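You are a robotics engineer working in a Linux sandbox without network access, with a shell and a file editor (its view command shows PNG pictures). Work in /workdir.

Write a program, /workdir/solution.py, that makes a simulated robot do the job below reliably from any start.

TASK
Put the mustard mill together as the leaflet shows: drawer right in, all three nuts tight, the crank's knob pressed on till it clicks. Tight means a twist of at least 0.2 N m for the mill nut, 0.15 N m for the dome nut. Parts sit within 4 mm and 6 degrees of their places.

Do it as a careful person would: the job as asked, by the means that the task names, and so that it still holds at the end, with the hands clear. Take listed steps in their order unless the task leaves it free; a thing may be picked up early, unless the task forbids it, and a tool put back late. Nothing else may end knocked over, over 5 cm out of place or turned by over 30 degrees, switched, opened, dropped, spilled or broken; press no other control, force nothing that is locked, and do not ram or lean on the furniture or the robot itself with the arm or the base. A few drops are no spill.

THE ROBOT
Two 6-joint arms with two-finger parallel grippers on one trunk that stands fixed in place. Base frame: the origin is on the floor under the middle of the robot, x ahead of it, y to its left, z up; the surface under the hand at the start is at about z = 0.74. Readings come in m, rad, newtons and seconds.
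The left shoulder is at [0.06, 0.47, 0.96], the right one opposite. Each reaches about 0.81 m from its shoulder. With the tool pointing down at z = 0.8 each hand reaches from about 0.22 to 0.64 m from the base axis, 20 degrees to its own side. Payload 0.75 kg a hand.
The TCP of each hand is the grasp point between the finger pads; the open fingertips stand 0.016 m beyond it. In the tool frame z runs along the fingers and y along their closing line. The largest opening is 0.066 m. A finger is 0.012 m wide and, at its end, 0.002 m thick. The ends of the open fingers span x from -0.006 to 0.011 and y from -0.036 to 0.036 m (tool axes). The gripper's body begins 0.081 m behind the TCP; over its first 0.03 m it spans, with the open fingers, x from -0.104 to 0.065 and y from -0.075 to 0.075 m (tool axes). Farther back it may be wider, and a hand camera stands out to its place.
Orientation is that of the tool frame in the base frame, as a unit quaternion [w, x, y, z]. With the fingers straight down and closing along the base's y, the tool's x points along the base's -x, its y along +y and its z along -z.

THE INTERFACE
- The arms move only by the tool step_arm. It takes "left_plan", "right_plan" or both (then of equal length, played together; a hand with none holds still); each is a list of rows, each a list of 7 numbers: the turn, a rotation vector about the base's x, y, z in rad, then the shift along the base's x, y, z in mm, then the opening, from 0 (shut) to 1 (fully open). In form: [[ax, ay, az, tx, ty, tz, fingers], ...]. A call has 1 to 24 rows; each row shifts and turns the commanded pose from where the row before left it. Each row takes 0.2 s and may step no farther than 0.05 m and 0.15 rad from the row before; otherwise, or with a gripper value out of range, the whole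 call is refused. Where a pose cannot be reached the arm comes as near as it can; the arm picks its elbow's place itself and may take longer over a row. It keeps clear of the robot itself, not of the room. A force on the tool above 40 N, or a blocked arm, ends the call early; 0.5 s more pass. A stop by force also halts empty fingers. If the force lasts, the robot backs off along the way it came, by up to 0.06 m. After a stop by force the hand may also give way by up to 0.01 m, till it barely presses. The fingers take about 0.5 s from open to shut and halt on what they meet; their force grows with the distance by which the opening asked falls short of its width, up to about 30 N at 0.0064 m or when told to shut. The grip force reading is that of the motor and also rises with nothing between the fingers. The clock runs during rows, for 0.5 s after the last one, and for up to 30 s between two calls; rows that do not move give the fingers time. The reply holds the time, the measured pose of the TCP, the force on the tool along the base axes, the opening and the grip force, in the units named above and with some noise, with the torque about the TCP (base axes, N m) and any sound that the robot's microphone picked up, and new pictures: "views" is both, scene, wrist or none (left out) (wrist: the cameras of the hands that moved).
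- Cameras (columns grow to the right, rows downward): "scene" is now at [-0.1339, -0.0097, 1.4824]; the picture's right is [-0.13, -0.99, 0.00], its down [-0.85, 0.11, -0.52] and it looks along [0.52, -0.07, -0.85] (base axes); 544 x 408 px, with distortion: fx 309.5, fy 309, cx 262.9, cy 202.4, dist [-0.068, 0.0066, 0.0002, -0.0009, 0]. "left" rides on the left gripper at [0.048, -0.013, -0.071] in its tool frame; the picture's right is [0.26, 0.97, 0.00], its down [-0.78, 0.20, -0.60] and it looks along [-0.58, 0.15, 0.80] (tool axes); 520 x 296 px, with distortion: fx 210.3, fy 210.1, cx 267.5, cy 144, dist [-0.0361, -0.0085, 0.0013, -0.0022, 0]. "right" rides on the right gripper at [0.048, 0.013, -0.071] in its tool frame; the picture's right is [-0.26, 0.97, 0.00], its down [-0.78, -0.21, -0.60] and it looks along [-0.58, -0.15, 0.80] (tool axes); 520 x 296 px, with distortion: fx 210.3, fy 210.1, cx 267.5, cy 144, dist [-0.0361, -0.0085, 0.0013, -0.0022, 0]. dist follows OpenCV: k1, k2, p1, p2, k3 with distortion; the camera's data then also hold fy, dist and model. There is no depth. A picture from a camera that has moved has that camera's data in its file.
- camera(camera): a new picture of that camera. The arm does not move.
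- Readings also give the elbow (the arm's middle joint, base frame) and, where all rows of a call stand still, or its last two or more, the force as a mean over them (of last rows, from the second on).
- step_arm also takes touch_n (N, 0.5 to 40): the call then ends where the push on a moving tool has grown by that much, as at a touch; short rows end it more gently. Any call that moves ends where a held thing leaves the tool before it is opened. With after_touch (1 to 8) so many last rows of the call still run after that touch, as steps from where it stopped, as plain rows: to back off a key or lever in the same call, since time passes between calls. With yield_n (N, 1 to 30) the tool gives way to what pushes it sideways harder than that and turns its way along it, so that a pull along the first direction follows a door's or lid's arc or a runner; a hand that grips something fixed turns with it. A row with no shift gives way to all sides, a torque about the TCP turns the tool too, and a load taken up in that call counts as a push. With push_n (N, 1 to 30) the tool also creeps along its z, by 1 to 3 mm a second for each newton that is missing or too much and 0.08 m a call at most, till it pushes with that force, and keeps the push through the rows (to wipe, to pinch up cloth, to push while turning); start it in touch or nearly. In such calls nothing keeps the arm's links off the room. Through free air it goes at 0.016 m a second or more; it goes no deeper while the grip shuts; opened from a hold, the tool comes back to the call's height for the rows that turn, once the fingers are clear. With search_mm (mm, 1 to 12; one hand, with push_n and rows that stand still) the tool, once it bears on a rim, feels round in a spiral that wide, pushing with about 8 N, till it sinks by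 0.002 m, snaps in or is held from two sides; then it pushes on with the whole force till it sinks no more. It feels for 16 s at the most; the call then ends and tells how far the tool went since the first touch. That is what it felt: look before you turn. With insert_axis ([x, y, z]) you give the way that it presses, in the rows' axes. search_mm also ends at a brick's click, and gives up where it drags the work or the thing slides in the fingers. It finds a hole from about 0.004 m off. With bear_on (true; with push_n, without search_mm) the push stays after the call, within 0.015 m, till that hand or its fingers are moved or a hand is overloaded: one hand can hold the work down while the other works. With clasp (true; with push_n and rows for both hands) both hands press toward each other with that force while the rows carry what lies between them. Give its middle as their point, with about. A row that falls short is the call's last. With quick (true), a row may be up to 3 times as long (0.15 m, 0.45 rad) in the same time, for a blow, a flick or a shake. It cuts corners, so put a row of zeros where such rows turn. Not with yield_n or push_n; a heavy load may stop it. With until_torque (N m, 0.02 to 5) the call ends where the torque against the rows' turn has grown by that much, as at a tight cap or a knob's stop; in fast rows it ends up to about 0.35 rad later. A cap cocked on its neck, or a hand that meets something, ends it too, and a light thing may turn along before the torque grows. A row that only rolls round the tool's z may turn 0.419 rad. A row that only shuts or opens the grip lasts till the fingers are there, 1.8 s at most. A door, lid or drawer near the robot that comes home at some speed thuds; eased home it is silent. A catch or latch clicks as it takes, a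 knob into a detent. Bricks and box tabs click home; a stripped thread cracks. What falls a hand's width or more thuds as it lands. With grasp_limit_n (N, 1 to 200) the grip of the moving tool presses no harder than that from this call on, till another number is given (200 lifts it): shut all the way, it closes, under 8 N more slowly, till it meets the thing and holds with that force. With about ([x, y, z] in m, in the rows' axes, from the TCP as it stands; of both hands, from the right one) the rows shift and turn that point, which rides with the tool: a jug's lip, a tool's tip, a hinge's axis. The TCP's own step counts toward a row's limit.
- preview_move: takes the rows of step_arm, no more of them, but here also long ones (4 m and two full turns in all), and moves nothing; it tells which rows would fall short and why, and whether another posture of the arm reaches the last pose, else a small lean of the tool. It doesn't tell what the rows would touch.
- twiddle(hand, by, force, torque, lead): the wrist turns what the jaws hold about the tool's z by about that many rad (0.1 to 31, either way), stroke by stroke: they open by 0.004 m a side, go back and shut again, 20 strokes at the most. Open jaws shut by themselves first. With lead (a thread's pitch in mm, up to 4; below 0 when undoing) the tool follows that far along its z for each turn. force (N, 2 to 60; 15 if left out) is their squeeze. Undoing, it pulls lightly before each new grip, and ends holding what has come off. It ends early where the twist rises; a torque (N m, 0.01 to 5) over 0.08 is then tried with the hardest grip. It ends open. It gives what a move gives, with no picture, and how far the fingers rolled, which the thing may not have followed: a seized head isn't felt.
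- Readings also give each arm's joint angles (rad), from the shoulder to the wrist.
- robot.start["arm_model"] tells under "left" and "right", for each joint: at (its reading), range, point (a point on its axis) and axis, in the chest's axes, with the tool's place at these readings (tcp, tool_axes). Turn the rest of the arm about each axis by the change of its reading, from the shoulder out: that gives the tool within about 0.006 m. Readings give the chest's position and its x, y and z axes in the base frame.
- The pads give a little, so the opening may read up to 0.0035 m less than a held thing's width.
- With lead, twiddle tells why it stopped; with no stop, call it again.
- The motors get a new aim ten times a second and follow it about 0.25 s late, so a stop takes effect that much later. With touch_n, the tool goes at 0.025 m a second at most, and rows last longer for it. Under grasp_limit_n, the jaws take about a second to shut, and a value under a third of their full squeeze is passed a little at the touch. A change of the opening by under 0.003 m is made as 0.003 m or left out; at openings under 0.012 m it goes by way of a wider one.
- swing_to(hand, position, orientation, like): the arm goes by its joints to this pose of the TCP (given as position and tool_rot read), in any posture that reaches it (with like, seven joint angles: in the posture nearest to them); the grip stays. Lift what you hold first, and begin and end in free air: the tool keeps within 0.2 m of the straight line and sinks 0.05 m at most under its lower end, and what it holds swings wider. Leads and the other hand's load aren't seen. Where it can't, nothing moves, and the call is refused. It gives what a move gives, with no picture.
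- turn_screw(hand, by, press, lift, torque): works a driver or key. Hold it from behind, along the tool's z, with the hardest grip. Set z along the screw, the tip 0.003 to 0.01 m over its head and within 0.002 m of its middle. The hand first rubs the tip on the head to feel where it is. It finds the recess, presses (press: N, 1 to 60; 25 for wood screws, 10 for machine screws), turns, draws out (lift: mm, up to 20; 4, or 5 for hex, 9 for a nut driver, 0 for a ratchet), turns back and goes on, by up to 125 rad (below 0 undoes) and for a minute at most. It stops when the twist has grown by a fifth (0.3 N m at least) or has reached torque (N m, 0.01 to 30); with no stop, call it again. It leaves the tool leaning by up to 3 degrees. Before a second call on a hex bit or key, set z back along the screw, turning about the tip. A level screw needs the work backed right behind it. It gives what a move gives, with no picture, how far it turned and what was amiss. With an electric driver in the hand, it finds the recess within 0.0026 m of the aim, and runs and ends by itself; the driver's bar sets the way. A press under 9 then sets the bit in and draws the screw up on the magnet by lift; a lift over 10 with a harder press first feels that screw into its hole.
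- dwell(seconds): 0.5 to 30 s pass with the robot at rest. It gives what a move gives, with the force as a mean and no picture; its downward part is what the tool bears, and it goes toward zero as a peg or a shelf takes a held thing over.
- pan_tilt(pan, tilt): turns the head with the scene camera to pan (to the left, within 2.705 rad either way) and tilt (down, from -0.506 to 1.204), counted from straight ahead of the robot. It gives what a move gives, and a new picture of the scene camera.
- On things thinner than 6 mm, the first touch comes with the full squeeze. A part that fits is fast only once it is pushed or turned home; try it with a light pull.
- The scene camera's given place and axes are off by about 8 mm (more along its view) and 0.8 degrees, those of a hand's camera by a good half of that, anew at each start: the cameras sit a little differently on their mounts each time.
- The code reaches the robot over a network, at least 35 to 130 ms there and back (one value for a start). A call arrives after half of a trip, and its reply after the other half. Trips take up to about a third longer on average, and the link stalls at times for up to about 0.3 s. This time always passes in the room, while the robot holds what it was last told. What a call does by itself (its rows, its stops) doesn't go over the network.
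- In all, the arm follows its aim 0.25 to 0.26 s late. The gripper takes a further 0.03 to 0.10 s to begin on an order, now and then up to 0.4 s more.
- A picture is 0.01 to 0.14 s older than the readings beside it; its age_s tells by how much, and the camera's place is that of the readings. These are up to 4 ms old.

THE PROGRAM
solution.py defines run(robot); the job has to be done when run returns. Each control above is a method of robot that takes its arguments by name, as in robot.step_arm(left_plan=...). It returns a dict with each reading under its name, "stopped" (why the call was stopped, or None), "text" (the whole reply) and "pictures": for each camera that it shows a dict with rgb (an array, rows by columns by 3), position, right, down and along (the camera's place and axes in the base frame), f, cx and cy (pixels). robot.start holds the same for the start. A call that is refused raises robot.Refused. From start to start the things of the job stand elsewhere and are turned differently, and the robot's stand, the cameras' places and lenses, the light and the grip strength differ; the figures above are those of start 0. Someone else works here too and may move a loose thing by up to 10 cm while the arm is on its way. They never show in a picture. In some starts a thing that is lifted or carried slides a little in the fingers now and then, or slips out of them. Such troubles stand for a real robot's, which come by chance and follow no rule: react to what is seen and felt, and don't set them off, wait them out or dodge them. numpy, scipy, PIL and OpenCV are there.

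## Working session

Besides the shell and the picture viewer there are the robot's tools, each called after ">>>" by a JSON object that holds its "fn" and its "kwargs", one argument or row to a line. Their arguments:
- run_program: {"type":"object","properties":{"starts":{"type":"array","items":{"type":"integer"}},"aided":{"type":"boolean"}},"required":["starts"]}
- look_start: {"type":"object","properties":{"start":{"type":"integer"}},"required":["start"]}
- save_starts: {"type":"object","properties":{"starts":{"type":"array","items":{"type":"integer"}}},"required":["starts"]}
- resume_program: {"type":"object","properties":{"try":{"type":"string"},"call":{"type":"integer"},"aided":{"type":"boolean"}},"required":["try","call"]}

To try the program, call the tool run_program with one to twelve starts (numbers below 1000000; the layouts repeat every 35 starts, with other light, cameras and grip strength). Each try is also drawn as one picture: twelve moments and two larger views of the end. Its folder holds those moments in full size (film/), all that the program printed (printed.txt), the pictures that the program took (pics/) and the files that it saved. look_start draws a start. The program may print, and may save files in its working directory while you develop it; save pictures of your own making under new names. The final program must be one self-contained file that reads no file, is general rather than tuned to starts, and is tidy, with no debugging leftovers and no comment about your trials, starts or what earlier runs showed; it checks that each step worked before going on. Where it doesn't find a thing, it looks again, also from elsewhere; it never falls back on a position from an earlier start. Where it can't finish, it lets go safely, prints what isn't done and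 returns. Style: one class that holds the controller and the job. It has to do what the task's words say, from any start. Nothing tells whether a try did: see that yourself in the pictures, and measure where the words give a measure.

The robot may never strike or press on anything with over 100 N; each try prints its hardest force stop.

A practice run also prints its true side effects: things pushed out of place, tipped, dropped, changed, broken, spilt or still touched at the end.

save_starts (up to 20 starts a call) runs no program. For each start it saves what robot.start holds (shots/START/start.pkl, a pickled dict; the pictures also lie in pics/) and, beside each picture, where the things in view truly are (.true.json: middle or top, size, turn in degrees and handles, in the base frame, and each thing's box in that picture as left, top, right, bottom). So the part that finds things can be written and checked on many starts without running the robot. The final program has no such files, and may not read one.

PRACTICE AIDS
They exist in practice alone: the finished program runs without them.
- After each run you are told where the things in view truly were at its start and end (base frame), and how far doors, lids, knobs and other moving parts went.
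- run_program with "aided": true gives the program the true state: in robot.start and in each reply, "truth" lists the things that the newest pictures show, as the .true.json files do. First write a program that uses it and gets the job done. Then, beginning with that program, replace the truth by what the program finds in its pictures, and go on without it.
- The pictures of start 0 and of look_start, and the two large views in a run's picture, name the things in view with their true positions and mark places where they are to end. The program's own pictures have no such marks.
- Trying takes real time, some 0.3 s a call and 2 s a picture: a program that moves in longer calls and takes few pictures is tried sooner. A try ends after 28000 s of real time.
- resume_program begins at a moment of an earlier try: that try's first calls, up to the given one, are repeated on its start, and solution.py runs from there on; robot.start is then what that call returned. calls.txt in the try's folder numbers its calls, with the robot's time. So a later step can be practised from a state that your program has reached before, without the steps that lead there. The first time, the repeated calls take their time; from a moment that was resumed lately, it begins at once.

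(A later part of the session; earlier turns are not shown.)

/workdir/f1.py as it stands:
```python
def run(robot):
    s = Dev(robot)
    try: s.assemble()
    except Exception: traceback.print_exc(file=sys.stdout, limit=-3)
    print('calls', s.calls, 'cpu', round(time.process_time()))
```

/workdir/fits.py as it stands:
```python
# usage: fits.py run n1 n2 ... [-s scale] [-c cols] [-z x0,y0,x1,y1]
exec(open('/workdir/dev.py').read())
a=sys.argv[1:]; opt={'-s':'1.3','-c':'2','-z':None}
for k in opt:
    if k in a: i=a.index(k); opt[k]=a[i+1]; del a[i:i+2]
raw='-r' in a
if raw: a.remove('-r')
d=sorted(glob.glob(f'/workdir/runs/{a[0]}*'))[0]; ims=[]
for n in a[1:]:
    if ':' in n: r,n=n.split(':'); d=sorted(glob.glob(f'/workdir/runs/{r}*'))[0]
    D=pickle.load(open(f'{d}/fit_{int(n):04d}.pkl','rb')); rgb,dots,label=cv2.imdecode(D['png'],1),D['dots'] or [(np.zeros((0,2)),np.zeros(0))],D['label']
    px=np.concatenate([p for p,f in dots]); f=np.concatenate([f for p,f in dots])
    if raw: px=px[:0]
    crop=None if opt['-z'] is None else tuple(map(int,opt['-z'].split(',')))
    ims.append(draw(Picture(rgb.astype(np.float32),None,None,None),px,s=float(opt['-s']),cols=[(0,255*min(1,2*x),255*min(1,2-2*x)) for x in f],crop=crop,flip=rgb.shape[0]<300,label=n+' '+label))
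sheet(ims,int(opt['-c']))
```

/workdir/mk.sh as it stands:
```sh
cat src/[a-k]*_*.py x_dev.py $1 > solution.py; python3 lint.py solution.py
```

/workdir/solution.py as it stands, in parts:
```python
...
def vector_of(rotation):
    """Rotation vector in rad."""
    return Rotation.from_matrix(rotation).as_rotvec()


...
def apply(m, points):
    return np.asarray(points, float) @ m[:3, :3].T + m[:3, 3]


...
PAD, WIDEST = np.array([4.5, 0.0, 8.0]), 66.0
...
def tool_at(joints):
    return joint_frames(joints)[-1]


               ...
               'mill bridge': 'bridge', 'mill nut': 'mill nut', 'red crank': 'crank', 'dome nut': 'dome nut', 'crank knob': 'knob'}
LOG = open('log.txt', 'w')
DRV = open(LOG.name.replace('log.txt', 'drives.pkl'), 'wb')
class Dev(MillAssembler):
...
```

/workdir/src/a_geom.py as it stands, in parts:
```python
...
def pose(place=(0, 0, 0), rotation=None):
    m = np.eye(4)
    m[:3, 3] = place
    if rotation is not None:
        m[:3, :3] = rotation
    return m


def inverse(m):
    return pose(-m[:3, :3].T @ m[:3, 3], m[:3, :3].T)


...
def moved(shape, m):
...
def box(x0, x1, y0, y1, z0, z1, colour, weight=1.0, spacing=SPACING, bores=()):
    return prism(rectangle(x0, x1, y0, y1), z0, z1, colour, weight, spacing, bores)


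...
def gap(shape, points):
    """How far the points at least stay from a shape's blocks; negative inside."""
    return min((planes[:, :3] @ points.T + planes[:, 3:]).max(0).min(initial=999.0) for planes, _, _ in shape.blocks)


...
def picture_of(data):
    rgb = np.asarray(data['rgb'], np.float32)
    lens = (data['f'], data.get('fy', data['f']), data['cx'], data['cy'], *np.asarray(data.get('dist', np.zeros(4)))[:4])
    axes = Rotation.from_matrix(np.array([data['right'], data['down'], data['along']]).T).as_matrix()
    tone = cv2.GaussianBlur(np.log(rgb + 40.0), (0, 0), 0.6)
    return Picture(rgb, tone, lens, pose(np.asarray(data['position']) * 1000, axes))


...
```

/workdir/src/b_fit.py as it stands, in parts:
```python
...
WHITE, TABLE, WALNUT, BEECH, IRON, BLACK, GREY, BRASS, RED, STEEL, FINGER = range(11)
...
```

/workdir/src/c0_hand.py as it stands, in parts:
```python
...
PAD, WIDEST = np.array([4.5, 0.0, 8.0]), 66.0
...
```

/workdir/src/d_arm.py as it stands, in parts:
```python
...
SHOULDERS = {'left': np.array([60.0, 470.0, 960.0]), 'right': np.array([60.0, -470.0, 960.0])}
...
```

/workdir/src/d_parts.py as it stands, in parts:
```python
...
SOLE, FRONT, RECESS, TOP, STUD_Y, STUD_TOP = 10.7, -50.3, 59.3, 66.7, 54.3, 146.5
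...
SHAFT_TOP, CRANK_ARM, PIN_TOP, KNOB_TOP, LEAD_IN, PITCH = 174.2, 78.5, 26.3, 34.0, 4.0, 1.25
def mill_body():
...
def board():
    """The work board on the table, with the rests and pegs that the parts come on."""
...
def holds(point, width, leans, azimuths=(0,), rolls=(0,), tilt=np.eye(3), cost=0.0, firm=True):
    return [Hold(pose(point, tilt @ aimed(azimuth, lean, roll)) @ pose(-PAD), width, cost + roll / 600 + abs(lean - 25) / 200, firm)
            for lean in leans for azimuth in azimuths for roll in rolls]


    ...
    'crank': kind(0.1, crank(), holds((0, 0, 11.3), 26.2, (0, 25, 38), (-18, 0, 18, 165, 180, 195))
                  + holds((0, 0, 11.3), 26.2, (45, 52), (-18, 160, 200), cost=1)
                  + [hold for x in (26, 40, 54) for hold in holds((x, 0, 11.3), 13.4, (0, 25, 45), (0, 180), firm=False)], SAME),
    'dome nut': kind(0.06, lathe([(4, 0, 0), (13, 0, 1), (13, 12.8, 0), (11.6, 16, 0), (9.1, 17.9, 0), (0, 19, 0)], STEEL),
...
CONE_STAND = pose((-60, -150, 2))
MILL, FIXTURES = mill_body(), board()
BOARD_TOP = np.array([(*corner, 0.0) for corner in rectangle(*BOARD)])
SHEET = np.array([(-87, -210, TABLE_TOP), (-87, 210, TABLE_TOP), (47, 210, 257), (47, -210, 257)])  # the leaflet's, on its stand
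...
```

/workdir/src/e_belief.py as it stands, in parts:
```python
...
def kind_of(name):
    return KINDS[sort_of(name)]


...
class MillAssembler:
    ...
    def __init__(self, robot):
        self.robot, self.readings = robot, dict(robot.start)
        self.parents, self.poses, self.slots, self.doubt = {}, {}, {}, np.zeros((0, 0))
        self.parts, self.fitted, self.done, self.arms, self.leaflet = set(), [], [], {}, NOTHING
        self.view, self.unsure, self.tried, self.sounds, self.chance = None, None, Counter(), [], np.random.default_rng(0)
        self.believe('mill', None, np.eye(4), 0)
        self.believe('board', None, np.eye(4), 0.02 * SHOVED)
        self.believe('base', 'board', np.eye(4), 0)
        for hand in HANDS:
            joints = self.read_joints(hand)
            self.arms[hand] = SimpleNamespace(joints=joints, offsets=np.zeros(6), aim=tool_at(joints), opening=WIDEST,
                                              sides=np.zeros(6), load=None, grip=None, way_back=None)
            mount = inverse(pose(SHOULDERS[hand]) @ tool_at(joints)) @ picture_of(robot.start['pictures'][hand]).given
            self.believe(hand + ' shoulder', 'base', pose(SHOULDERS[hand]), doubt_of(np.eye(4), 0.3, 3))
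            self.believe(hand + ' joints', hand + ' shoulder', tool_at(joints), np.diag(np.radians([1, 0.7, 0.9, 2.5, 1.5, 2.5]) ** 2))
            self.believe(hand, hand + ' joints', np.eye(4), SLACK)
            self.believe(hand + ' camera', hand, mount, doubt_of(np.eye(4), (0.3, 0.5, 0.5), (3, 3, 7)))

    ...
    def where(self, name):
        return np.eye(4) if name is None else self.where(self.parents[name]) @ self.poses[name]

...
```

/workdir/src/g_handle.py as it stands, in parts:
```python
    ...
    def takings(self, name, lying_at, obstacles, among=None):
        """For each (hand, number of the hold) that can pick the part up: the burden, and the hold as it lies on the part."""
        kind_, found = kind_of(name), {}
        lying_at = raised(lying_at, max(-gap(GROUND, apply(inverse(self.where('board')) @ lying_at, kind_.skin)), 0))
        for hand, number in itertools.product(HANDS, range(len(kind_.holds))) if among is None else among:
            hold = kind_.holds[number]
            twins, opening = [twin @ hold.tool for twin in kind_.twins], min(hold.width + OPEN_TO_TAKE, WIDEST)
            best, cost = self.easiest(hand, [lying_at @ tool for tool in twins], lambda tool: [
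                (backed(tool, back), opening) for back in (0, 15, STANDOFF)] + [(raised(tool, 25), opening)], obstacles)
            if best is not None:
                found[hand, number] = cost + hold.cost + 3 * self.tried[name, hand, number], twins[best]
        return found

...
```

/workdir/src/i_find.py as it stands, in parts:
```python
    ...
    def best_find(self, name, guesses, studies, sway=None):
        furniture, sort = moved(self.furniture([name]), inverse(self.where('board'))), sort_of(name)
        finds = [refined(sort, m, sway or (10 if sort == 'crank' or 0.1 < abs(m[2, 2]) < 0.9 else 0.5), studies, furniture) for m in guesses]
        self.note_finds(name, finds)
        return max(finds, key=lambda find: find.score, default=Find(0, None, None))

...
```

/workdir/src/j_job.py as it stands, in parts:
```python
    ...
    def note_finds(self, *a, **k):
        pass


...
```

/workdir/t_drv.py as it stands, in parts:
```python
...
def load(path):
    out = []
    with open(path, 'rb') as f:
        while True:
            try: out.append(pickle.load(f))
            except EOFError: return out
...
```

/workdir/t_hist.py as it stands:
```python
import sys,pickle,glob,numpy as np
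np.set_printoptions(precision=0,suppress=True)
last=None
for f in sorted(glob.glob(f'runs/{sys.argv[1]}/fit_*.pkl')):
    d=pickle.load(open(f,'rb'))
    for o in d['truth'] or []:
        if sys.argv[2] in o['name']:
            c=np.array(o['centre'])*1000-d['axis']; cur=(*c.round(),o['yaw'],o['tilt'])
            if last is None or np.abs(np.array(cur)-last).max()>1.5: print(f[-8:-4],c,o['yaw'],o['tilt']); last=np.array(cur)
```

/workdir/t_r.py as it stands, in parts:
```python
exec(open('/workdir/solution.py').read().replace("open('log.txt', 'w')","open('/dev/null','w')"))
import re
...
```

```bash
cd /workdir && sed -n '/^\[31[6-9]/,/^\[342/p' runs/048_start96/log.txt | cut -c1-170; sed -n '/^\[359/,/^\[405/p' runs/048_start96/log.txt | grep -v "^.*FINDS" | cut -c1-170; python3 fits.py 048_start96 332 -s 1.5 -c 1
```

```text
[316 612s] look r right 0.96/148 0.0mm 0.0d; mill 0.67/149 0.9mm 1.0d; bridge 0.83/131 1.0mm 0.8d
[316 612s] MOVED bridge: true [  0.   0. 130.] yaw -89.0 tilt 0 | believed [  1.2  -0.7 129.5] tilt 1.4 yaw -0 [-0.5  1.3]
[316 612s] CHECKPOINT moved316 call 316 shots 100 cpu 106
[316 612s] CHECKPOINT bridge call 316 shots 100 cpu 106
[316 612s] PLAN crank left mill [  0.    0.  153.2] cost 16.9 pick az -30 lean 52 place az -50 lean 52
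[320 625s] look l left 0.94/146 0.1mm 0.1d; mill 0.71/201 0.6mm 0.3d; board! 0.74/10 0.3mm 0.0d; crank 0.68/176 1.2mm 0.9d
[322 627s] look l left 0.94/146 0.1mm 0.1d; mill 0.70/144 0.8mm 0.1d; crank 0.58/196 0.8mm 0.3d
[330 635s] width 23.599999999999998
[331 636s]    at [-88.6 334.6  29.7] miss [-0.9 -0.7  0.2] tilt 1.7 yaw 168.9 F [  4.9  -1.9 -10.6]
[332 636s] look l crank! 0.41/159 1.4mm 0.7d; mill! 0.32/345 1.0mm 0.3d
[332 636s] TROUBLE the crank is not seen in the hand ['put_on:1901', 'move:2051', 'move:1531', 'pick:1448']
[334 639s] width 23.599999999999998
[335 641s]    at [-89.6 335.7  60.8] miss [-0.7  1.   0.6] tilt 2.2 yaw 168.9 F [ 6.4 -2.4 -9. ]
[338 643s] look l crank! 0.44/163 2.0mm 0.8d; mill! 0.33/369 0.7mm 0.2d; board! 0.99/4 0.3mm 0.0d
[339 646s]    at [-87.8 335.2  19.5] miss [-0.1 -0.1  0.9] tilt 1.9 yaw 169.2 F [-5.6  0.5  4.6]
[340 647s]    at [-87.4 335.2   1.9] miss [ 0.3 -0.1 -0.7] tilt 1.8 yaw 169.3 F [-4.9  2.2  5.1]
[341 648s]    at [-85.8 334.7  -0.7] miss [ 1.9 -0.6  1.7] tilt 1.8 yaw 169.4 F [-6.1  4.   8.1]
[348 664s] look l left 0.93/149 0.1mm 0.1d; board 0.97/33 0.4mm 0.1d
[350 667s] look l left 0.97/149 0.1mm 0.1d; mill 0.82/77 1.7mm 0.2d; board 0.98/23 0.2mm 0.1d
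[352 670s] look l left 0.91/149 0.1mm 0.1d; mill 0.70/393 1.4mm 0.4d; board 0.88/29 1.3mm 0.3d
[354 674s] look l left 0.94/149 0.1mm 0.1d; mill 0.67/285 1.7mm 0.4d; board 0.92/40 1.1mm 0.1d
[354 674s] FINDS crank 1.02 [-129  337   10] t2 y180 | 0.78 [-129  336    9] t4 y1 | 0.75 [-123  337   10] t9 y-179 ||  true [-130.  336.   13.] yaw -180.0 tilt 0 
[354 674s] INSPECT crank
[355 682s] post True left az 87 lean 0 back 50
[356 682s] look l left 0.97/149 0.1mm 0.1d
[358 689s] post True left az -23 lean 0 back 52
[359 689s] look l left 0.94/149 0.2mm 0.1d; board 0.99/15 0.6mm 0.1d
[359 689s] FINDS crank 1.04 [-128  336   13] t2 y180 ||  true [-130.  336.   13.] yaw -180.0 tilt 0 
[359 689s] FINDS crank 1.03 [-128  336   13] t1 y180 ||  true [-130.  336.   13.] yaw -180.0 tilt 0 
[359 689s] CHECKPOINT found359 call 359 shots 110 cpu 120
[359 689s] PLAN crank left mill [  0.    0.  153.2] cost 18.4 pick az -20 lean 51 place az -50 lean 52
[362 700s] look l left 0.95/146 0.1mm 0.1d; mill 0.68/187 0.2mm 0.2d; crank 0.69/171 1.8mm 1.2d
[364 702s] look l left 0.94/146 0.1mm 0.0d; mill 0.70/106 0.8mm 0.2d; crank 0.55/187 1.3mm 0.3d
[367 705s] width 23.599999999999998
[368 707s]    at [-89.1 337.6  29.1] miss [ 0.6 -0.3 -0.6] tilt 1.0 yaw 179.9 F [ 4.6 -2.7 -9.7]
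[369 707s] look l crank 0.47/160 1.3mm 0.7d; mill 0.48/288 2.0mm 0.2d
[372 720s] post True right az 90 lean 60 back 132
[373 720s] look r right 0.91/112 0.1mm 0.0d; mill 0.73/127 1.0mm 0.2d; crank 0.71/72 1.5mm 2.0d
[374 720s] look l crank 0.47/158 0.7mm 0.4d; mill 0.71/50 1.5mm 0.2d
[375 720s] look l crank 0.46/160 0.2mm 0.3d; mill 0.68/53 0.3mm 0.1d
[376 722s]    at [  0.3   0.7 178.7] miss [ 0.3  0.7 -1.5] tilt 0.2 yaw 150.2 F [ 1.6 -0.5  2.7]
[377 722s] look r right 0.93/107 0.1mm 0.1d; mill 0.68/122 0.2mm 0.1d; crank 0.65/80 0.8mm 0.5d
[378 724s]    at [  0.2   0.4 177.1] miss [ 0.2  0.4 -0.1] tilt 0.4 yaw 150.4 F [ 1.8 -0.4  2.6]
[379 724s]    at [ -0.8   0.6 172.5] miss [-0.8  0.6 -2.2] tilt 0.3 yaw 150.4 F [ 2.6 -2.6  2.4]
[380 726s]    at [ -0.8  -0.4 165.5] miss [-0.8 -0.4 -0.7] tilt 0.3 yaw 150.4 F [-9.  10.3 -0.2]
[380 726s] PASSED crank 19 calls 6
[381 726s] JUMP crank 0.49
[381 726s] look l crank 0.60/112 7.3mm 9.8d; mill 0.72/140 1.4mm 0.5d
[382 727s]    at [ -0.   -0.4 170.1] miss [-0.  -0.4  1.4] tilt 0.2 yaw 150.1 F [ 17.1 -16.7  -4.6]
[383 727s] JUMP crank 0.46
[383 727s] look r right 0.92/105 0.1mm 0.0d; mill 0.73/109 0.3mm 0.0d; crank 0.80/70 8.4mm 9.6d
[384 729s]    at [ -2.2  -0.9 167.5] miss [-2.2 -0.9  1.8] tilt 0.4 yaw 150.2 F [-17.6  16.2  -2. ]
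[385 730s]    at [ -1.   -2.1 167.9] miss [-1.  -2.1  4.7] tilt 0.7 yaw 150.2 F [-9.6  8.5  0.3]
[386 732s]    at [  0.4  -3.4 164.3] miss [ 0.4 -3.4  9.6] tilt 1.6 yaw 150.2 F [ 5.4 -5.1  5.5]
[390 744s]    at [ -0.3  -2.8 173.9] miss [-0.3 -2.8  2.7] tilt 0.2 yaw 150.1 F [-16.7  17.5  -2.7]
[391 744s] look l crank 0.51/165 0.9mm 1.0d; mill 0.80/118 1.7mm 0.4d
[392 746s]    at [  1.2  -0.4 172.6] miss [ 1.2 -0.4  3.9] tilt 0.2 yaw 150.3 F [ 8.  -8.1 -3.8]
[393 746s] look r right 0.92/103 0.1mm 0.1d; mill 0.71/108 0.6mm 0.2d; crank 0.63/76 0.9mm 0.8d
[394 747s]    at [  0.5  -0.5 168.3] miss [ 0.5 -0.5  2.6] tilt 0.5 yaw 150.4 F [-14.3  14.6  -0.3]
[395 748s]    at [  0.8  -0.2 165.6] miss [ 0.8 -0.2  2.4] tilt 0.8 yaw 150.6 F [ 16.8 -18.6  -2.7]
[396 750s]    at [  1.3  -1.  161.4] miss [ 1.3 -1.   6.7] tilt 1.1 yaw 150.5 F [-12.8  14.6   2.7]
[399 761s] PASSED crank 8 calls 19
[400 762s]    at [ -0.4  -1.1 156.7] miss [-0.4 -1.1  5.5] tilt 0.2 yaw 149.8 F [ 12.1 -15.1  -3.2]
[403 765s] look l left 0.94/139 0.1mm 0.1d; mill 0.67/197 2.7mm 0.6d; crank 0.75/124 3.8mm 1.4d
[404 765s] look r right 0.94/107 0.1mm 0.0d; mill 0.71/91 0.3mm 0.3d; crank 0.68/137 1.2mm 0.9d
[404 765s] MOVED crank: true [-35.  19. 161.] yaw 151.0 tilt 9 | believed [-34.   18.8 162.3] tilt 8.6 yaw 150 [1.8 1.3]
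[404 765s] CHECKPOINT moved404 call 404 shots 123 cpu 127
[404 765s] CHECKPOINT crank call 404 shots 123 cpu 127
[404 765s] LEAD ('left', 45, 0) 10.717889205412414 10
[408 776s] look l left 0.95/145 0.0mm 0.1d; mill 0.70/483 2.8mm 0.2d; board 0.94/29 0.3mm 0.2d; crank 0.65/144 0.8mm 1.9d
[415 782s] look l left 0.86/145 0.1mm 0.1d; mill 0.72/502 0.3mm 0.2d; board 0.91/15 0.1mm 0.0d; crank 0.69/152 0.1mm 0.4d
[421 789s] look l left 0.82/133 0.3mm 0.1d; mill 0.66/491 0.5mm 0.5d; board! 0.82/5 0.2mm 0.0d; crank 0.67/136 1.1mm 1.6d
[421 789s] END crank: true [-19.  36. 161.] yaw 117.0 tilt 10 | believed [-18.2  35.7 161.5] tilt 10.0 yaw 116
[359 689s] look l left 0.94/149 0.2mm 0.1d; board 0.99/15 0.6mm 0.1d
[359 689s] CHECKPOINT found359 call 359 shots 110 cpu 120
[359 689s] PLAN crank left mill [  0.    0.  153.2] cost 18.4 pick az -20 lean 51 place az -50 lean 52
[362 700s] look l left 0.95/146 0.1mm 0.1d; mill 0.68/187 0.2mm 0.2d; crank 0.69/171 1.8mm 1.2d
[364 702s] look l left 0.94/146 0.1mm 0.0d; mill 0.70/106 0.8mm 0.2d; crank 0.55/187 1.3mm 0.3d
[367 705s] width 23.599999999999998
[368 707s]    at [-89.1 337.6  29.1] miss [ 0.6 -0.3 -0.6] tilt 1.0 yaw 179.9 F [ 4.6 -2.7 -9.7]
[369 707s] look l crank 0.47/160 1.3mm 0.7d; mill 0.48/288 2.0mm 0.2d
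[372 720s] post True right az 90 lean 60 back 132
[373 720s] look r right 0.91/112 0.1mm 0.0d; mill 0.73/127 1.0mm 0.2d; crank 0.71/72 1.5mm 2.0d
[374 720s] look l crank 0.47/158 0.7mm 0.4d; mill 0.71/50 1.5mm 0.2d
[375 720s] look l crank 0.46/160 0.2mm 0.3d; mill 0.68/53 0.3mm 0.1d
[376 722s]    at [  0.3   0.7 178.7] miss [ 0.3  0.7 -1.5] tilt 0.2 yaw 150.2 F [ 1.6 -0.5  2.7]
[377 722s] look r right 0.93/107 0.1mm 0.1d; mill 0.68/122 0.2mm 0.1d; crank 0.65/80 0.8mm 0.5d
[378 724s]    at [  0.2   0.4 177.1] miss [ 0.2  0.4 -0.1] tilt 0.4 yaw 150.4 F [ 1.8 -0.4  2.6]
[379 724s]    at [ -0.8   0.6 172.5] miss [-0.8  0.6 -2.2] tilt 0.3 yaw 150.4 F [ 2.6 -2.6  2.4]
[380 726s]    at [ -0.8  -0.4 165.5] miss [-0.8 -0.4 -0.7] tilt 0.3 yaw 150.4 F [-9.  10.3 -0.2]
[380 726s] PASSED crank 19 calls 6
[381 726s] JUMP crank 0.49
[381 726s] look l crank 0.60/112 7.3mm 9.8d; mill 0.72/140 1.4mm 0.5d
[382 727s]    at [ -0.   -0.4 170.1] miss [-0.  -0.4  1.4] tilt 0.2 yaw 150.1 F [ 17.1 -16.7  -4.6]
[383 727s] JUMP crank 0.46
[383 727s] look r right 0.92/105 0.1mm 0.0d; mill 0.73/109 0.3mm 0.0d; crank 0.80/70 8.4mm 9.6d
[384 729s]    at [ -2.2  -0.9 167.5] miss [-2.2 -0.9  1.8] tilt 0.4 yaw 150.2 F [-17.6  16.2  -2. ]
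[385 730s]    at [ -1.   -2.1 167.9] miss [-1.  -2.1  4.7] tilt 0.7 yaw 150.2 F [-9.6  8.5  0.3]
[386 732s]    at [  0.4  -3.4 164.3] miss [ 0.4 -3.4  9.6] tilt 1.6 yaw 150.2 F [ 5.4 -5.1  5.5]
[390 744s]    at [ -0.3  -2.8 173.9] miss [-0.3 -2.8  2.7] tilt 0.2 yaw 150.1 F [-16.7  17.5  -2.7]
[391 744s] look l crank 0.51/165 0.9mm 1.0d; mill 0.80/118 1.7mm 0.4d
[392 746s]    at [  1.2  -0.4 172.6] miss [ 1.2 -0.4  3.9] tilt 0.2 yaw 150.3 F [ 8.  -8.1 -3.8]
[393 746s] look r right 0.92/103 0.1mm 0.1d; mill 0.71/108 0.6mm 0.2d; crank 0.63/76 0.9mm 0.8d
[394 747s]    at [  0.5  -0.5 168.3] miss [ 0.5 -0.5  2.6] tilt 0.5 yaw 150.4 F [-14.3  14.6  -0.3]
[395 748s]    at [  0.8  -0.2 165.6] miss [ 0.8 -0.2  2.4] tilt 0.8 yaw 150.6 F [ 16.8 -18.6  -2.7]
[396 750s]    at [  1.3  -1.  161.4] miss [ 1.3 -1.   6.7] tilt 1.1 yaw 150.5 F [-12.8  14.6   2.7]
[399 761s] PASSED crank 8 calls 19
[400 762s]    at [ -0.4  -1.1 156.7] miss [-0.4 -1.1  5.5] tilt 0.2 yaw 149.8 F [ 12.1 -15.1  -3.2]
[403 765s] look l left 0.94/139 0.1mm 0.1d; mill 0.67/197 2.7mm 0.6d; crank 0.75/124 3.8mm 1.4d
[404 765s] look r right 0.94/107 0.1mm 0.0d; mill 0.71/91 0.3mm 0.3d; crank 0.68/137 1.2mm 0.9d
[404 765s] MOVED crank: true [-35.  19. 161.] yaw 151.0 tilt 9 | believed [-34.   18.8 162.3] tilt 8.6 yaw 150 [1.8 1.3]
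[404 765s] CHECKPOINT moved404 call 404 shots 123 cpu 127
[404 765s] CHECKPOINT crank call 404 shots 123 cpu 127
[404 765s] LEAD ('left', 45, 0) 10.717889205412414 10
[408 776s] look l left 0.95/145 0.0mm 0.1d; mill 0.70/483 2.8mm 0.2d; board 0.94/29 0.3mm 0.2d; crank 0.65/144 0.8mm 1.9d
[415 782s] look l left 0.86/145 0.1mm 0.1d; mill 0.72/502 0.3mm 0.2d; board 0.91/15 0.1mm 0.0d; crank 0.69/152 0.1mm 0.4d
[421 789s] look l left 0.82/133 0.3mm 0.1d; mill 0.66/491 0.5mm 0.5d; board! 0.82/5 0.2mm 0.0d; crank 0.67/136 1.1mm 1.6d
[421 789s] END crank: true [-19.  36. 161.] yaw 117.0 tilt 10 | believed [-18.2  35.7 161.5] tilt 10.0 yaw 116
```

View /workdir/pics/m.png

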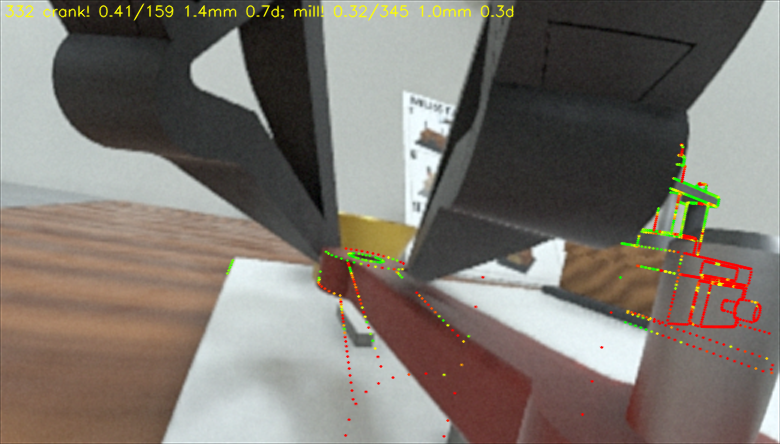

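```bash
cd /workdir && cat > t_dd.py <<'EOF'
import sys,pickle
exec(open('/workdir/solution.py').read().replace("open('log.txt', 'w')","open('/dev/null','w')").replace("open(LOG.name.replace('log.txt', 'drives.pkl'), 'wb')","None"))
run,a,b=sys.argv[1],int(sys.argv[2]),int(sys.argv[3])
f=open(f'runs/{run}/drives.pkl','rb')
while True:
    try: d=pickle.load(f)
    except EOFError: break
    if a<=d['call']<=b:
        w,q=tool_at(d['wanted']),tool_at(d['q'])
        print(d['call'],d['hand'][0],'rows',d['rows'],'miss',apply(q,PAD)-apply(w,PAD),'rot',np.degrees(vector_of(q[:3,:3]@w[:3,:3].T)),'F',np.array(d['F']),'q',np.round(d['q'],2).tolist())
EOF
python3 t_dd.py 048_start96 320 331; for k in 74 73 50 47; do echo == $k; grep "look . crank\|JUMP crank" runs/048_start$k/log.txt | cut -c1-70 | tail -8; done; cat src/b_fit.py | sed -n 1,129p
```

```text
321 l rows 5 miss [ 0.2 -0.5 -1.1] rot [ 0.3 -0.1 -0.2] F [-2.5  3.9  5.5] q [-0.44, 0.53, 2.33, 0.15, -0.59, 0.16]
323 l rows 3 miss [-1.8  0.7 -0.9] rot [-0.1 -0.1  0.1] F [-4.   4.3  5.5] q [-0.44, 0.57, 2.29, 0.14, -0.6, 0.16]
324 l rows 2 miss [-0.1 -1.7  0.4] rot [-0.1 -0.2 -0.2] F [-4.9  3.   4.6] q [-0.45, 0.59, 2.26, 0.14, -0.59, 0.16]
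325 l rows 1 miss [ 0.2 -2.5  0.9] rot [-0.  -0.4 -0.5] F [ 1.9 -2.   4.4] q [-0.44, 0.59, 2.26, 0.15, -0.6, 0.16]
326 l rows 1 miss [-1.3  0.3 -1.4] rot [ 0.3  0.4 -0.5] F [-0.6 -0.4 -7.4] q [-0.44, 0.59, 2.26, 0.15, -0.57, 0.15]
327 l rows 1 miss [1.7 0.  0.7] rot [0.1 0.2 0.3] F [-3.   0.1 -6.7] q [-0.44, 0.58, 2.25, 0.15, -0.55, 0.15]
328 l rows 1 miss [3.7 0.3 1.5] rot [-0.6 -0.2  0.6] F [2.8 0.3 4.7] q [-0.44, 0.59, 2.25, 0.14, -0.58, 0.15]
329 l rows 1 miss [ 0.5  0.  -0.6] rot [-0.2  0.3  0.2] F [ 5.4 -2.1 -8.3] q [-0.44, 0.59, 2.26, 0.14, -0.57, 0.15]
331 l rows 5 miss [-0.9 -0.7  0.2] rot [ 0.2  0.1 -0.5] F [  4.9  -1.9 -10.6] q [-0.44, 0.48, 2.28, 0.16, -0.49, 0.13]
== 74
[335 634s] JUMP crank 0.46
[335 634s] look l crank 0.62/191 10.6mm 8.7d
[340 649s] JUMP crank 0.66
[341 649s] look l crank 0.66/178 2.1mm 3.0d; mill 0.75/131 0.4mm 0.6d
[342 649s] look l crank 0.66/180 0.1mm 0.2d; mill 0.76/130 0.2mm 0.2d
[352 668s] look l crank 0.64/178 0.2mm 0.7d; mill 0.74/137 1.1mm 0.3d
[354 669s] JUMP crank 0.77
[358 673s] look l crank 0.62/176 1.8mm 1.7d; mill 0.73/147 0.7mm 0.2d
== 73
[330 626s] look l crank 0.74/232 0.3mm 2.0d
[332 631s] look l crank 0.71/226 1.2mm 2.0d; mill! 0.70/6 0.6mm 0.1d
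[346 651s] look l crank 0.54/188 2.6mm 4.0d; mill 0.59/85 1.0mm 0.2d; 
[351 664s] look l crank 0.55/188 0.4mm 0.7d; mill 0.58/59 1.2mm 0.1d
[352 664s] JUMP crank 0.52
[352 664s] look l crank 0.67/184 2.8mm 2.9d; mill 0.58/58 0.4mm 0.0d
[358 671s] look l crank 0.62/187 0.4mm 0.6d; mill 0.70/209 1.6mm 0.4d
== 50
[349 654s] look l crank 0.77/160 1.0mm 0.7d; mill 0.77/71 0.3mm 0.2d
[355 667s] look l crank 0.76/161 0.7mm 0.7d; mill 0.74/101 1.0mm 0.3d;
[356 667s] look l crank 0.80/161 0.4mm 0.4d; mill 0.76/98 0.3mm 0.1d; 
[362 673s] look l crank 0.75/158 1.0mm 0.5d; mill 0.76/292 0.4mm 0.3d;
== 47
[291 555s] look l crank 0.53/125 3.1mm 1.5d; mill 0.75/193 0.3mm 0.1d
[294 564s] look l crank 0.53/126 0.5mm 0.7d
[311 591s] look r crank 0.59/131 1.2mm 1.0d
[317 607s] look r crank 0.62/130 0.5mm 0.2d; mill 0.55/155 1.0mm 0.4d;
[318 607s] look r crank 0.59/130 0.1mm 0.1d; mill 0.54/156 0.2mm 0.1d;
[324 614s] look r crank 0.61/130 0.2mm 0.2d; mill 0.55/260 1.2mm 0.5d;
[326 616s] JUMP crank 0.64


# ---------------------------------------------------------------- fitting shapes to pictures

WHITE, TABLE, WALNUT, BEECH, IRON, BLACK, GREY, BRASS, RED, STEEL, FINGER = range(11)
COLOURS = np.array([(195, 193, 186), (112, 68, 46), (135, 84, 48), (160, 122, 75), (50, 50, 51), (36, 36, 38),
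                    (68, 68, 68), (148, 108, 22), (135, 38, 34), (130, 130, 130), (26, 25, 23)], float)
TONES = np.log(COLOURS + 40)

# view: the shape's pose in the camera's frame; doubt: its covariance; match: the share of edges that were found
Fit = namedtuple('Fit', 'view doubt match count')
Samples = namedtuple('Samples', 'points pixels normals weights contrast')


def visible_edges(picture, shape, around):
    """The edges of a shape that nothing hides, with the change of colour to expect across each."""
    points, tangents, weights = edges_seen_from(shape, np.zeros(3))
    pixels = project(picture.lens, points)
    keep = in_frame(picture, pixels, 4) & (points[:, 2] > 15)
    points, tangents, weights, pixels = points[keep], tangents[keep], weights[keep], pixels[keep]
    step = project(picture.lens, points + 0.05 * tangents) - pixels
    length = np.linalg.norm(step, axis=1) * SPACING / 0.05
    normals = unit(step[:, ::-1] * (1, -1))
    world = join(shape, *around)
    rays = rays_of(picture.lens, np.concatenate([pixels - 0.7 * normals, pixels + 0.7 * normals]))
    depth, colour = (a.reshape(2, -1) for a in cast(world, np.zeros(3), rays))
    keep = (depth.max(0) > points[:, 2] * 0.988 - 0.5) & (colour != FINGER).all(0)
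    keep &= (depth.min(0) < points[:, 2] * 1.04 + 4)
    plain = (colour[0] == colour[1]) | (colour < 0).any(0) | (colour == STEEL).any(0)
    contrast = np.where(plain[:, None], 0.0, TONES[colour[1]] - TONES[colour[0]])
    weights = weights * np.clip(length / 3, 0.05, 1.3)
    return Samples(points[keep], pixels[keep], normals[keep], weights[keep], contrast[keep])


def edge_strength(change, contrast):
    """How well changes of tone per pixel (samples x ... x 3) answer the contrast expected, from 0 to 1."""
    shape = (len(contrast),) + (1,) * (change.ndim - 2)
    size = np.linalg.norm(contrast, axis=1).reshape(shape)
    along = (change * unit(contrast).reshape(shape + (3,))).sum(-1)
    full = np.sqrt((change * change).sum(-1))
    strength = np.where(size > 0.45, np.maximum(along, 0.2 * full), full)
    return strength, strength / (strength + 0.05 + 0.05 * size)


def edge_candidates(picture, samples, reach):
    """For each sample the offsets along its normal of the four strongest edges, and their worth."""
    offsets = np.arange(-reach - 1, reach + 1.01, 0.5)
    tangents = samples.normals[:, ::-1] * (1, -1)
    grid = samples.pixels[:, None] + offsets[:, None] * samples.normals[:, None]
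    tones = sum(sample(picture.tone, grid + k * tangents[:, None]) for k in (-1.2, 0, 1.2)) / 3
    strength, worth = edge_strength(tones[:, 2:] - tones[:, :-2], samples.contrast)
    before, middle, after = strength[:, :-2], strength[:, 1:-1], strength[:, 2:]
    worth = np.where((middle > before) & (middle >= after) & (middle > 0.02), worth[:, 1:-1], 0)
    places = offsets[2:-2] + 0.25 * (before - after) / np.minimum(before - 2 * middle + after, -1e-6)
    best = np.argsort(-worth, 1)[:, :4]
    return np.take_along_axis(places, best, 1), np.take_along_axis(worth, best, 1)


def pixel_motion(lens, points):
    """How the points' pixels move with a small motion of the shape: points x 2 x 6."""
    moves = [np.cross(axis, points) for axis in np.eye(3)] + [np.tile(axis, (len(points), 1)) for axis in np.eye(3)]
    pixels = project(lens, points)
    return np.stack([(project(lens, points + 1e-4 * m) - pixels) / 1e-4 for m in moves], -1)


def likely_motions(picture, samples, doubt, count):
    """Tries a lattice of motions within the doubt, and gives those that put most edges on edges."""
    pick = np.searchsorted(np.cumsum(samples.weights), np.linspace(0, samples.weights.sum(), 92)[1:-1])
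    points, normals = samples.points[pick], samples.normals[pick]
    variances, axes = np.linalg.eigh(doubt)
    root = axes * np.sqrt(np.maximum(variances, 0))
    slopes = (pixel_motion(picture.lens, points) * normals[:, :, None]).sum(1) @ root
    variances, axes = np.linalg.eigh(slopes.T @ slopes / len(pick))
    spreads, step = np.sqrt(np.maximum(variances, 1e-9)), 1.2
    while np.prod(2 * (3 * spreads // step) + 1) > 7000:
        step *= 1.1
    lattice = np.stack(np.meshgrid(*[np.arange(-n, n + 1) for n in 3 * spreads // step]), -1).reshape(-1, 6) * step
    lattice = lattice[((lattice / spreads) ** 2).sum(1) < 11]
    motions = lattice / spreads @ (root @ axes).T
    pixels = project(picture.lens, points + np.cross(motions[:, None, :3], points) + motions[:, None, 3:])
    tone, gap = cv2.GaussianBlur(picture.tone, (0, 0), 0.35 * step), 0.3 + 0.6 * step
    change = 0.4 * (sample(tone, pixels + gap * normals) - sample(tone, pixels - gap * normals))
    score = edge_strength(change.transpose(1, 0, 2), samples.contrast[pick])[1].mean(0)
    score -= 0.006 * ((lattice / spreads) ** 2).sum(1)
    chosen, least = [], score.max() - 0.1
    while len(chosen) < count and score.max() > least:
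        chosen.append(score.argmax())
        score[np.linalg.norm(lattice - lattice[chosen[-1]], axis=1) < 1.5 + step] = -1
    return motions[chosen]


def settle(picture, shape, expected, doubt, view, around, rounds=((6, 2.4), (4, 1.4), (3, 0.8), (2, 0.6))):
    """Draws the shape's edges onto those in the picture, weighing that against where it was expected."""
    prior = np.linalg.inv(doubt)
    for reach, scatter in rounds:
        samples = visible_edges(picture, moved(shape, view), around)
        if len(samples.points) < 8:
            return Fit(expected, doubt, 0.0, 0)
        places, worth = edge_candidates(picture, samples, reach)
        slopes = (pixel_motion(picture.lens, samples.points) * samples.normals[:, :, None]).sum(1)
        so_far, motion = motion_of(view @ inverse(expected)), np.zeros(6)
        for _ in range(4):
            misses = places - (slopes @ motion)[:, None]
            belief = worth ** 2 * np.exp(-0.5 * (misses / scatter) ** 2)
            belief /= belief.sum(1, keepdims=True) + 0.04
            trust = samples.weights * belief.sum(1) / (1.5 * scatter) ** 2
            wanted = (belief * places).sum(1) / np.maximum(belief.sum(1), 1e-9)
            knowledge = slopes.T @ (slopes * trust[:, None]) + prior
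            motion = np.linalg.solve(knowledge, slopes.T @ (trust * wanted) - prior @ so_far)
        view = pose_of(motion) @ view
    found = (np.minimum(2 * worth, 1) * np.exp(-0.5 * (misses / 0.8) ** 2)).max(1)
    return Fit(view, np.linalg.inv(knowledge), np.average(found, weights=samples.weights), samples.weights.sum())


def surprise(view, expected, doubt):
    """The squared distance of a view from the one expected, in standard deviations."""
    motion = motion_of(view @ inverse(expected))
    return motion @ np.linalg.solve(doubt, motion)


def fit(picture, shape, expected, doubt, around=(), tries=3):
    """Finds a shape near the view expected; around are shapes, in the camera's frame, that hide or back it."""
    samples = visible_edges(picture, moved(shape, expected), around)
    if len(samples.points) < 8:
        return Fit(expected, doubt, 0.0, 0)
    fits = [settle(picture, shape, expected, doubt, pose_of(motion) @ expected, around)
            for motion in likely_motions(picture, samples, doubt, tries)]
    return max(fits, key=lambda f: f.match * min(1, 1.5 * f.count / samples.weights.sum()) ** 0.5
               - 0.003 * surprise(f.view, expected, doubt))
```

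```bash
cd /workdir && python3 t_hist.py 048_start96 "red crank" | head -8;  python3 t_hist.py 048_start74 "red crank" | head -8; python3 fits.py 048_start96 320 322 364 369 048_start74:335 048_start73:346 -s 1.3 -c 2
```

```text
0008 [-130.  342.   13.] 170.0 0
0332 [-133.  336.   44.] 179.0 2
0348 [-130.  336.   13.] -180.0 0
0369 [-130.  331.   43.] -170.0 1
0373 [-36.  14. 202.] 160.0 1
0377 [-38.  15. 190.] 160.0 0
0381 [-39.  14. 177.] 160.0 1
0383 [-41.  14. 176.] 163.0 10
0008 [-200.  280.   13.] -117.0 0
0335 [-195.  275.   43.] -106.0 1
0340 [-44.  25. 204.] 154.0 4
0344 [-41.  21. 192.] 153.0 3
0352 [-42.  22. 195.] 153.0 3
0354 [-42.  22. 192.] 153.0 3
0358 [-37.  19. 178.] 153.0 1
0360 [-37.  18. 180.] 152.0 3
```

View /workdir/pics/m.png

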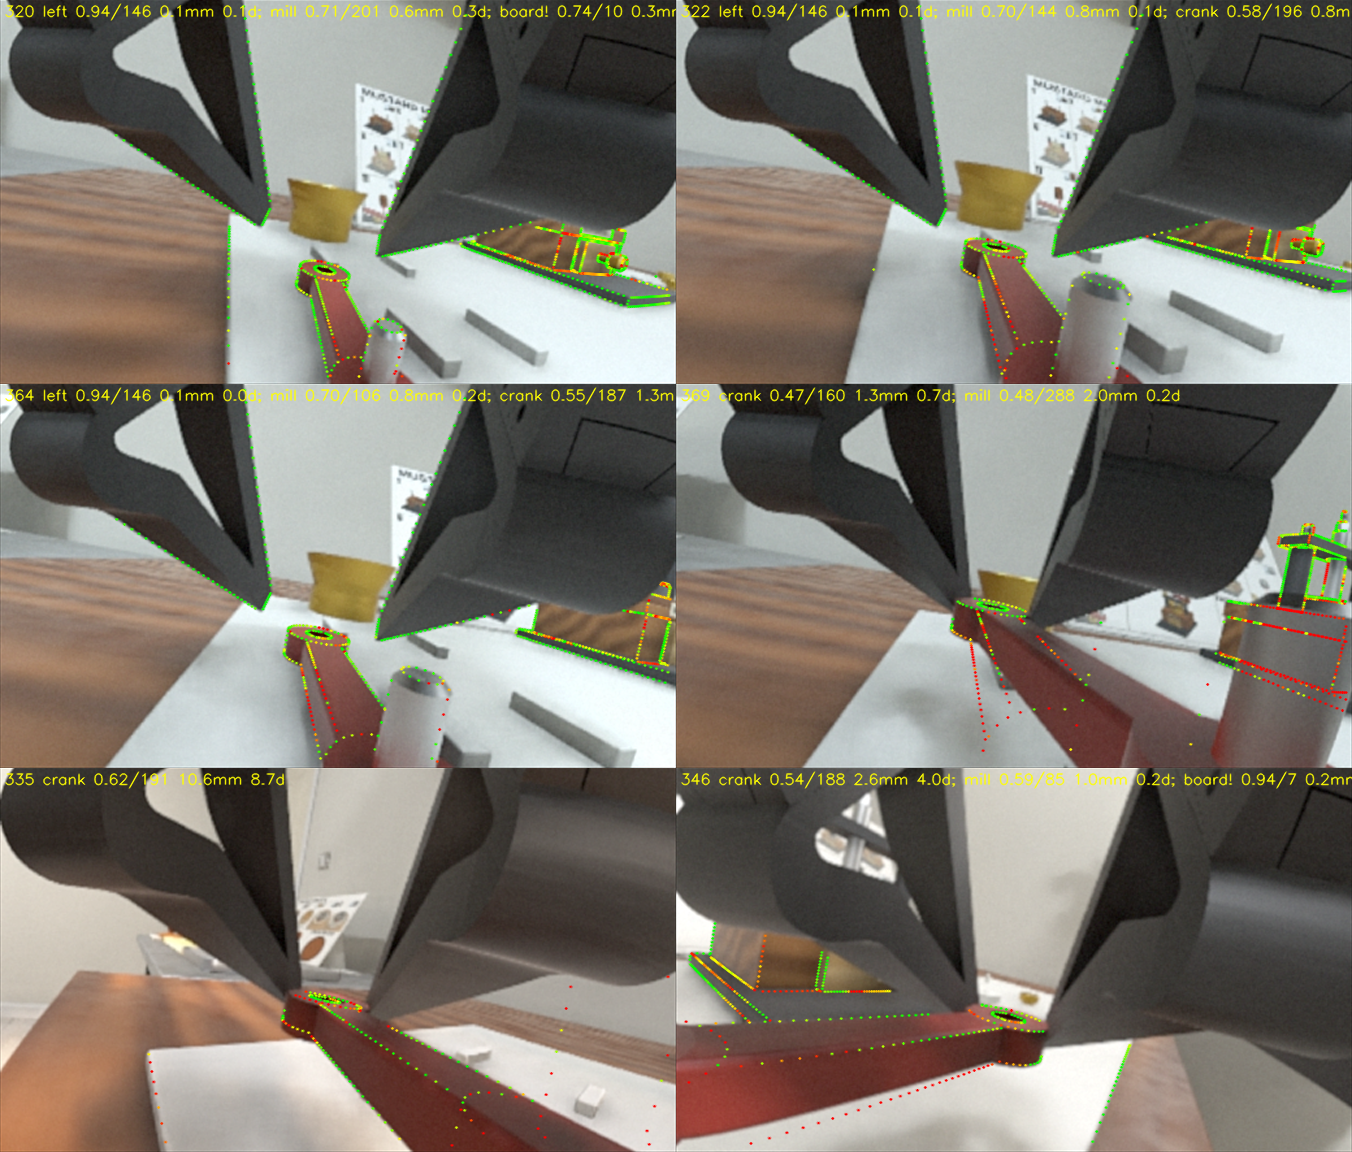

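```bash
cd /workdir && cp -r src old/src_v10 && python3 - <<'EOF'
import re
def sub(f,a,b):
    s=open(f).read(); assert s.count(a)==1,(f,a,s.count(a)); open(f,'w').write(s.replace(a,b))
sub('src/e_belief.py',"""            self.arms[hand] = SimpleNamespace(joints=joints, offsets=np.zeros(6), aim=tool_at(joints), opening=WIDEST,
                                              sides=np.zeros(6), load=None, grip=None, way_back=None)
            mount = inverse(pose(SHOULDERS[hand]) @ tool_at(joints)) @ picture_of(robot.start['pictures'][hand]).given
""","""            mount = inverse(pose(SHOULDERS[hand]) @ tool_at(joints)) @ picture_of(robot.start['pictures'][hand]).given
            self.arms[hand] = SimpleNamespace(joints=joints, offsets=np.zeros(6), aim=tool_at(joints), opening=WIDEST,
                                              sides=np.zeros(6), lens=mount[:3, 3], load=None, grip=None, way_back=None)
""")
sub('src/g_handle.py',"""            hold = kind_.holds[number]
            twins, opening""","""            hold = kind_.holds[number]
            if np.linalg.norm(kind_.skin - apply(hold.tool, self.arms[hand].lens), axis=1).min() < 20:
                continue  # the camera would touch the part
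            twins, opening""")
sub('src/d_parts.py',"""(45, 52), (-18, 160, 200), cost=1)
""","""(45, 52), (-18, 153, 162, 198, 207), cost=1)
                  + holds((CRANK_ARM, 0, 22), 7.8, (0, 30), (90, -90), cost=5, firm=False)
""")
sub('src/i_find.py',"""        self.note_finds(name, finds)
""","""        finds = [find for find in finds if gap(UNDER_SOLE, apply(self.where('board') @ find.pose, kind_of(name).skin)) > 0]
        self.note_finds(name, finds)
""")
sub('src/d_parts.py',"""MILL, FIXTURES = mill_body(), board()
""","""MILL, FIXTURES, UNDER_SOLE = mill_body(), board(), box(-112, 56, -72, 72, -50, SOLE - 5, IRON, 0)
""")
EOF
grep -n "best_find" src/i_find.py; cat /tmp/cr2.py; sh mk.sh f1.py
```

```text
64:    def best_find(self, name, guesses, studies, sway=None):
79:                find = self.best_find(name, guesses + list(itertools.islice(proposals(sort_of(name), studies, region), 7)), studies)
105:        finds = [self.best_find(name, guesses, studies, 6)]
107:            finds.append(self.best_find(name, [finds[0].pose @ turned_about(middle, turn(Y, 180))], studies, 6))
110:        find = self.best_find(name, [finds[0].pose], studies, 3)
import sys; ks=list(map(int,sys.argv[1:])); sys.argv=sys.argv[:1]; __name__='x'; _k=ks; exec(open('/tmp/cr.py').read())
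for k in _k:
    s=ready(k); out=[]; t0=time.time()
    for i in range(4):
        c=s.plan('crank')
        if not c: out.append('NONE'); break
        P=s.where(c.name)@c.taken
        out.append(f'{c.name} {c.hand[0]} {lab(c.number) if c.name=="crank" else ""} {c.step.on} {c.cost:.1f} @{heading(c.seat[:3,0]):.0f}')
        s.believe(c.name,'mill',c.seat,np.eye(6))
        if c.step.on=='mill': break
    print(k,s.axis[:2].astype(int),' | '.join(out),f'{time.time()-t0:.0f}s',flush=True)
```

```bash
cd /workdir && python3 - <<'EOF'
def sub(f,a,b):
    s=open(f).read(); assert s.count(a)==1,(f,a,s.count(a)); open(f,'w').write(s.replace(a,b))
sub('src/i_find.py',"""        finds = [find for find in finds if gap(UNDER_SOLE, apply(self.where('board') @ find.pose, kind_of(name).skin)) > 0]
""","""        sole = moved(UNDER_SOLE, inverse(self.where('board')))
        finds = [find if gap(sole, apply(find.pose, kind_of(name).skin)) > 0 else find._replace(score=0) for find in finds]
""")
EOF
sh mk.sh f1.py; export OMP_NUM_THREADS=1; cat /tmp/cr.py | head -30; (python3 /tmp/cr2.py $(seq 0 17) > dry_a.txt 2>&1 &); python3 /tmp/cr2.py $(seq 18 34) > dry_b.txt 2>&1; sleep 20; cat dry_a.txt dry_b.txt
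```

```text
import sys; ks=list(map(int,sys.argv[1:])); sys.argv[0]='y'; exec(open('/workdir/t_plan.py').read())
def ready(k):
    s=setup(k)
    for n in PARTS:
        if sort_of(n) in ('crank','dome nut','knob'): continue
        st=STEPS[sort_of(n)]; m=st.seats[n.endswith('2')]
        if sort_of(n)=='mill nut': m=raised(m,NUT_Z-m[2,3])
        s.believe(n,'mill',m,np.eye(6)); s.fitted.append(n)
    return s
def lab(i):
    T=KINDS['crank'].holds[i].tool; return f'{apply(T,PAD)[0]:.0f},z{apply(T,PAD)[2]:.0f},{heading(-T[:3,0]):.0f}/{angle_between(T[:3,2],-Z):.0f}'
if __name__=='__main__':
  for k in ks:
    s=ready(k); ob=s.obstacles(but=['crank']); m=s.where('crank')
    t=s.takings('crank',m,ob); p=s.placings('crank',s.step_for('crank'),ob)
    print(k,s.axis[:2],'hub',m[:3,3],'heading',round(heading(m[:3,0])),'tilt',round(angle_between(m[:3,2],Z)))
    print('  take ',' '.join(f'{h[0]}{lab(i)}:{c:.1f}' for (h,i),(c,_) in sorted(t.items(),key=lambda a:a[1][0])[:12]))
    print('  place',' '.join(f'{h[0]}{lab(i)}@{heading(m_[:3,0]):.0f}:{c:.1f}' for (h,i),(c,m_) in sorted(p.items(),key=lambda a:a[1][0]) if 100<heading(m_[:3,0])<160)[:400])
0 [510 -67] crank l 0,z11,-162/45 mill 7.7 @110 1s
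1 [560 -17] crank l 0,z11,165/38 mill 9.3 @150 1s
2 [ 510 -117] crank l 40,z11,-0/0 board 8.8 @-90 | crank r 0,z11,-165/38 mill 5.7 @150 2s
3 [510 -67] crank l 78,z22,90/0 board 13.0 @90 | crank l 0,z11,-162/52 mill 7.3 @110 3s
4 [560 -17] crank l 0,z11,153/52 mill 8.0 @150 1s
5 [560 -17] crank l 0,z11,153/52 mill 7.6 @150 1s
6 [ 460 -117] crank l 0,z11,153/52 mill 7.0 @150 2s
7 [510 -17] crank l 0,z11,165/38 mill 5.7 @150 1s
8 [560 -17] crank l 0,z11,153/52 mill 6.6 @150 0s
9 [560 -17] crank l 0,z11,-153/52 mill 5.8 @110 0s
10 [560 -17] crank l 0,z11,153/52 mill 6.3 @150 0s
11 [ 510 -117] crank l 26,z11,-0/0 board 9.8 @-90 | crank r 0,z11,-165/25 mill 5.5 @150 2s
12 [ 510 -117] crank l 0,z11,165/0 board 8.4 @-90 | crank r 0,z11,-165/25 mill 5.5 @150 2s
13 [510 -67] crank l 0,z11,-153/45 mill 6.1 @110 1s
14 [560 -17] crank l 0,z11,-162/45 mill 8.7 @120 1s
15 [560 -17] crank l 0,z11,-162/52 mill 6.3 @120 0s
16 [ 510 -167] crank l 54,z11,180/0 board 9.2 @90 | crank r 0,z11,18/0 mill 4.5 @150 3s
17 [560 -17] crank l 0,z11,165/38 mill 8.5 @150 1s
18 [560 -17] crank l 0,z11,-162/45 mill 4.6 @120 0s
19 [560 -17] crank l 0,z11,-153/45 mill 4.0 @110 0s
20 [ 410 -167] crank l 40,z11,180/0 board 7.0 @150 | crank r 0,z11,-165/0 mill 3.7 @150 5s
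21 [560 -17] crank l 0,z11,-153/45 mill 8.2 @110 1s
22 [560 -17] crank l 0,z11,153/52 mill 9.3 @150 1s
23 [560 -17] crank l 0,z11,153/52 mill 8.8 @150 1s
24 [510 -67] crank l 0,z11,-153/52 mill 10.1 @110 1s
25 [560 -17] crank l 0,z11,-162/45 mill 7.9 @120 1s
26 [560 -67] crank l 0,z11,-153/52 mill 12.6 @110 1s
27 [560 -17] crank l 0,z11,-162/45 mill 7.4 @120 1s
28 [560 -17] crank l 0,z11,-162/45 mill 4.2 @120 0s
29 [560 -67] crank l 0,z11,-153/52 mill 12.9 @110 1s
30 [560 -17] crank l 0,z11,153/52 mill 4.9 @150 0s
31 [ 510 -167] crank r 0,z11,-18/38 mill 3.7 @110 1s
32 [460 -17] crank l 0,z11,-165/25 mill 4.6 @110 1s
33 [560 -17] crank l 54,z11,180/0 board 12.5 @90 | crank l 0,z11,-162/52 mill 6.8 @120 1s
34 [560 -17] crank l 0,z11,-162/52 mill 7.5 @120 1s
```

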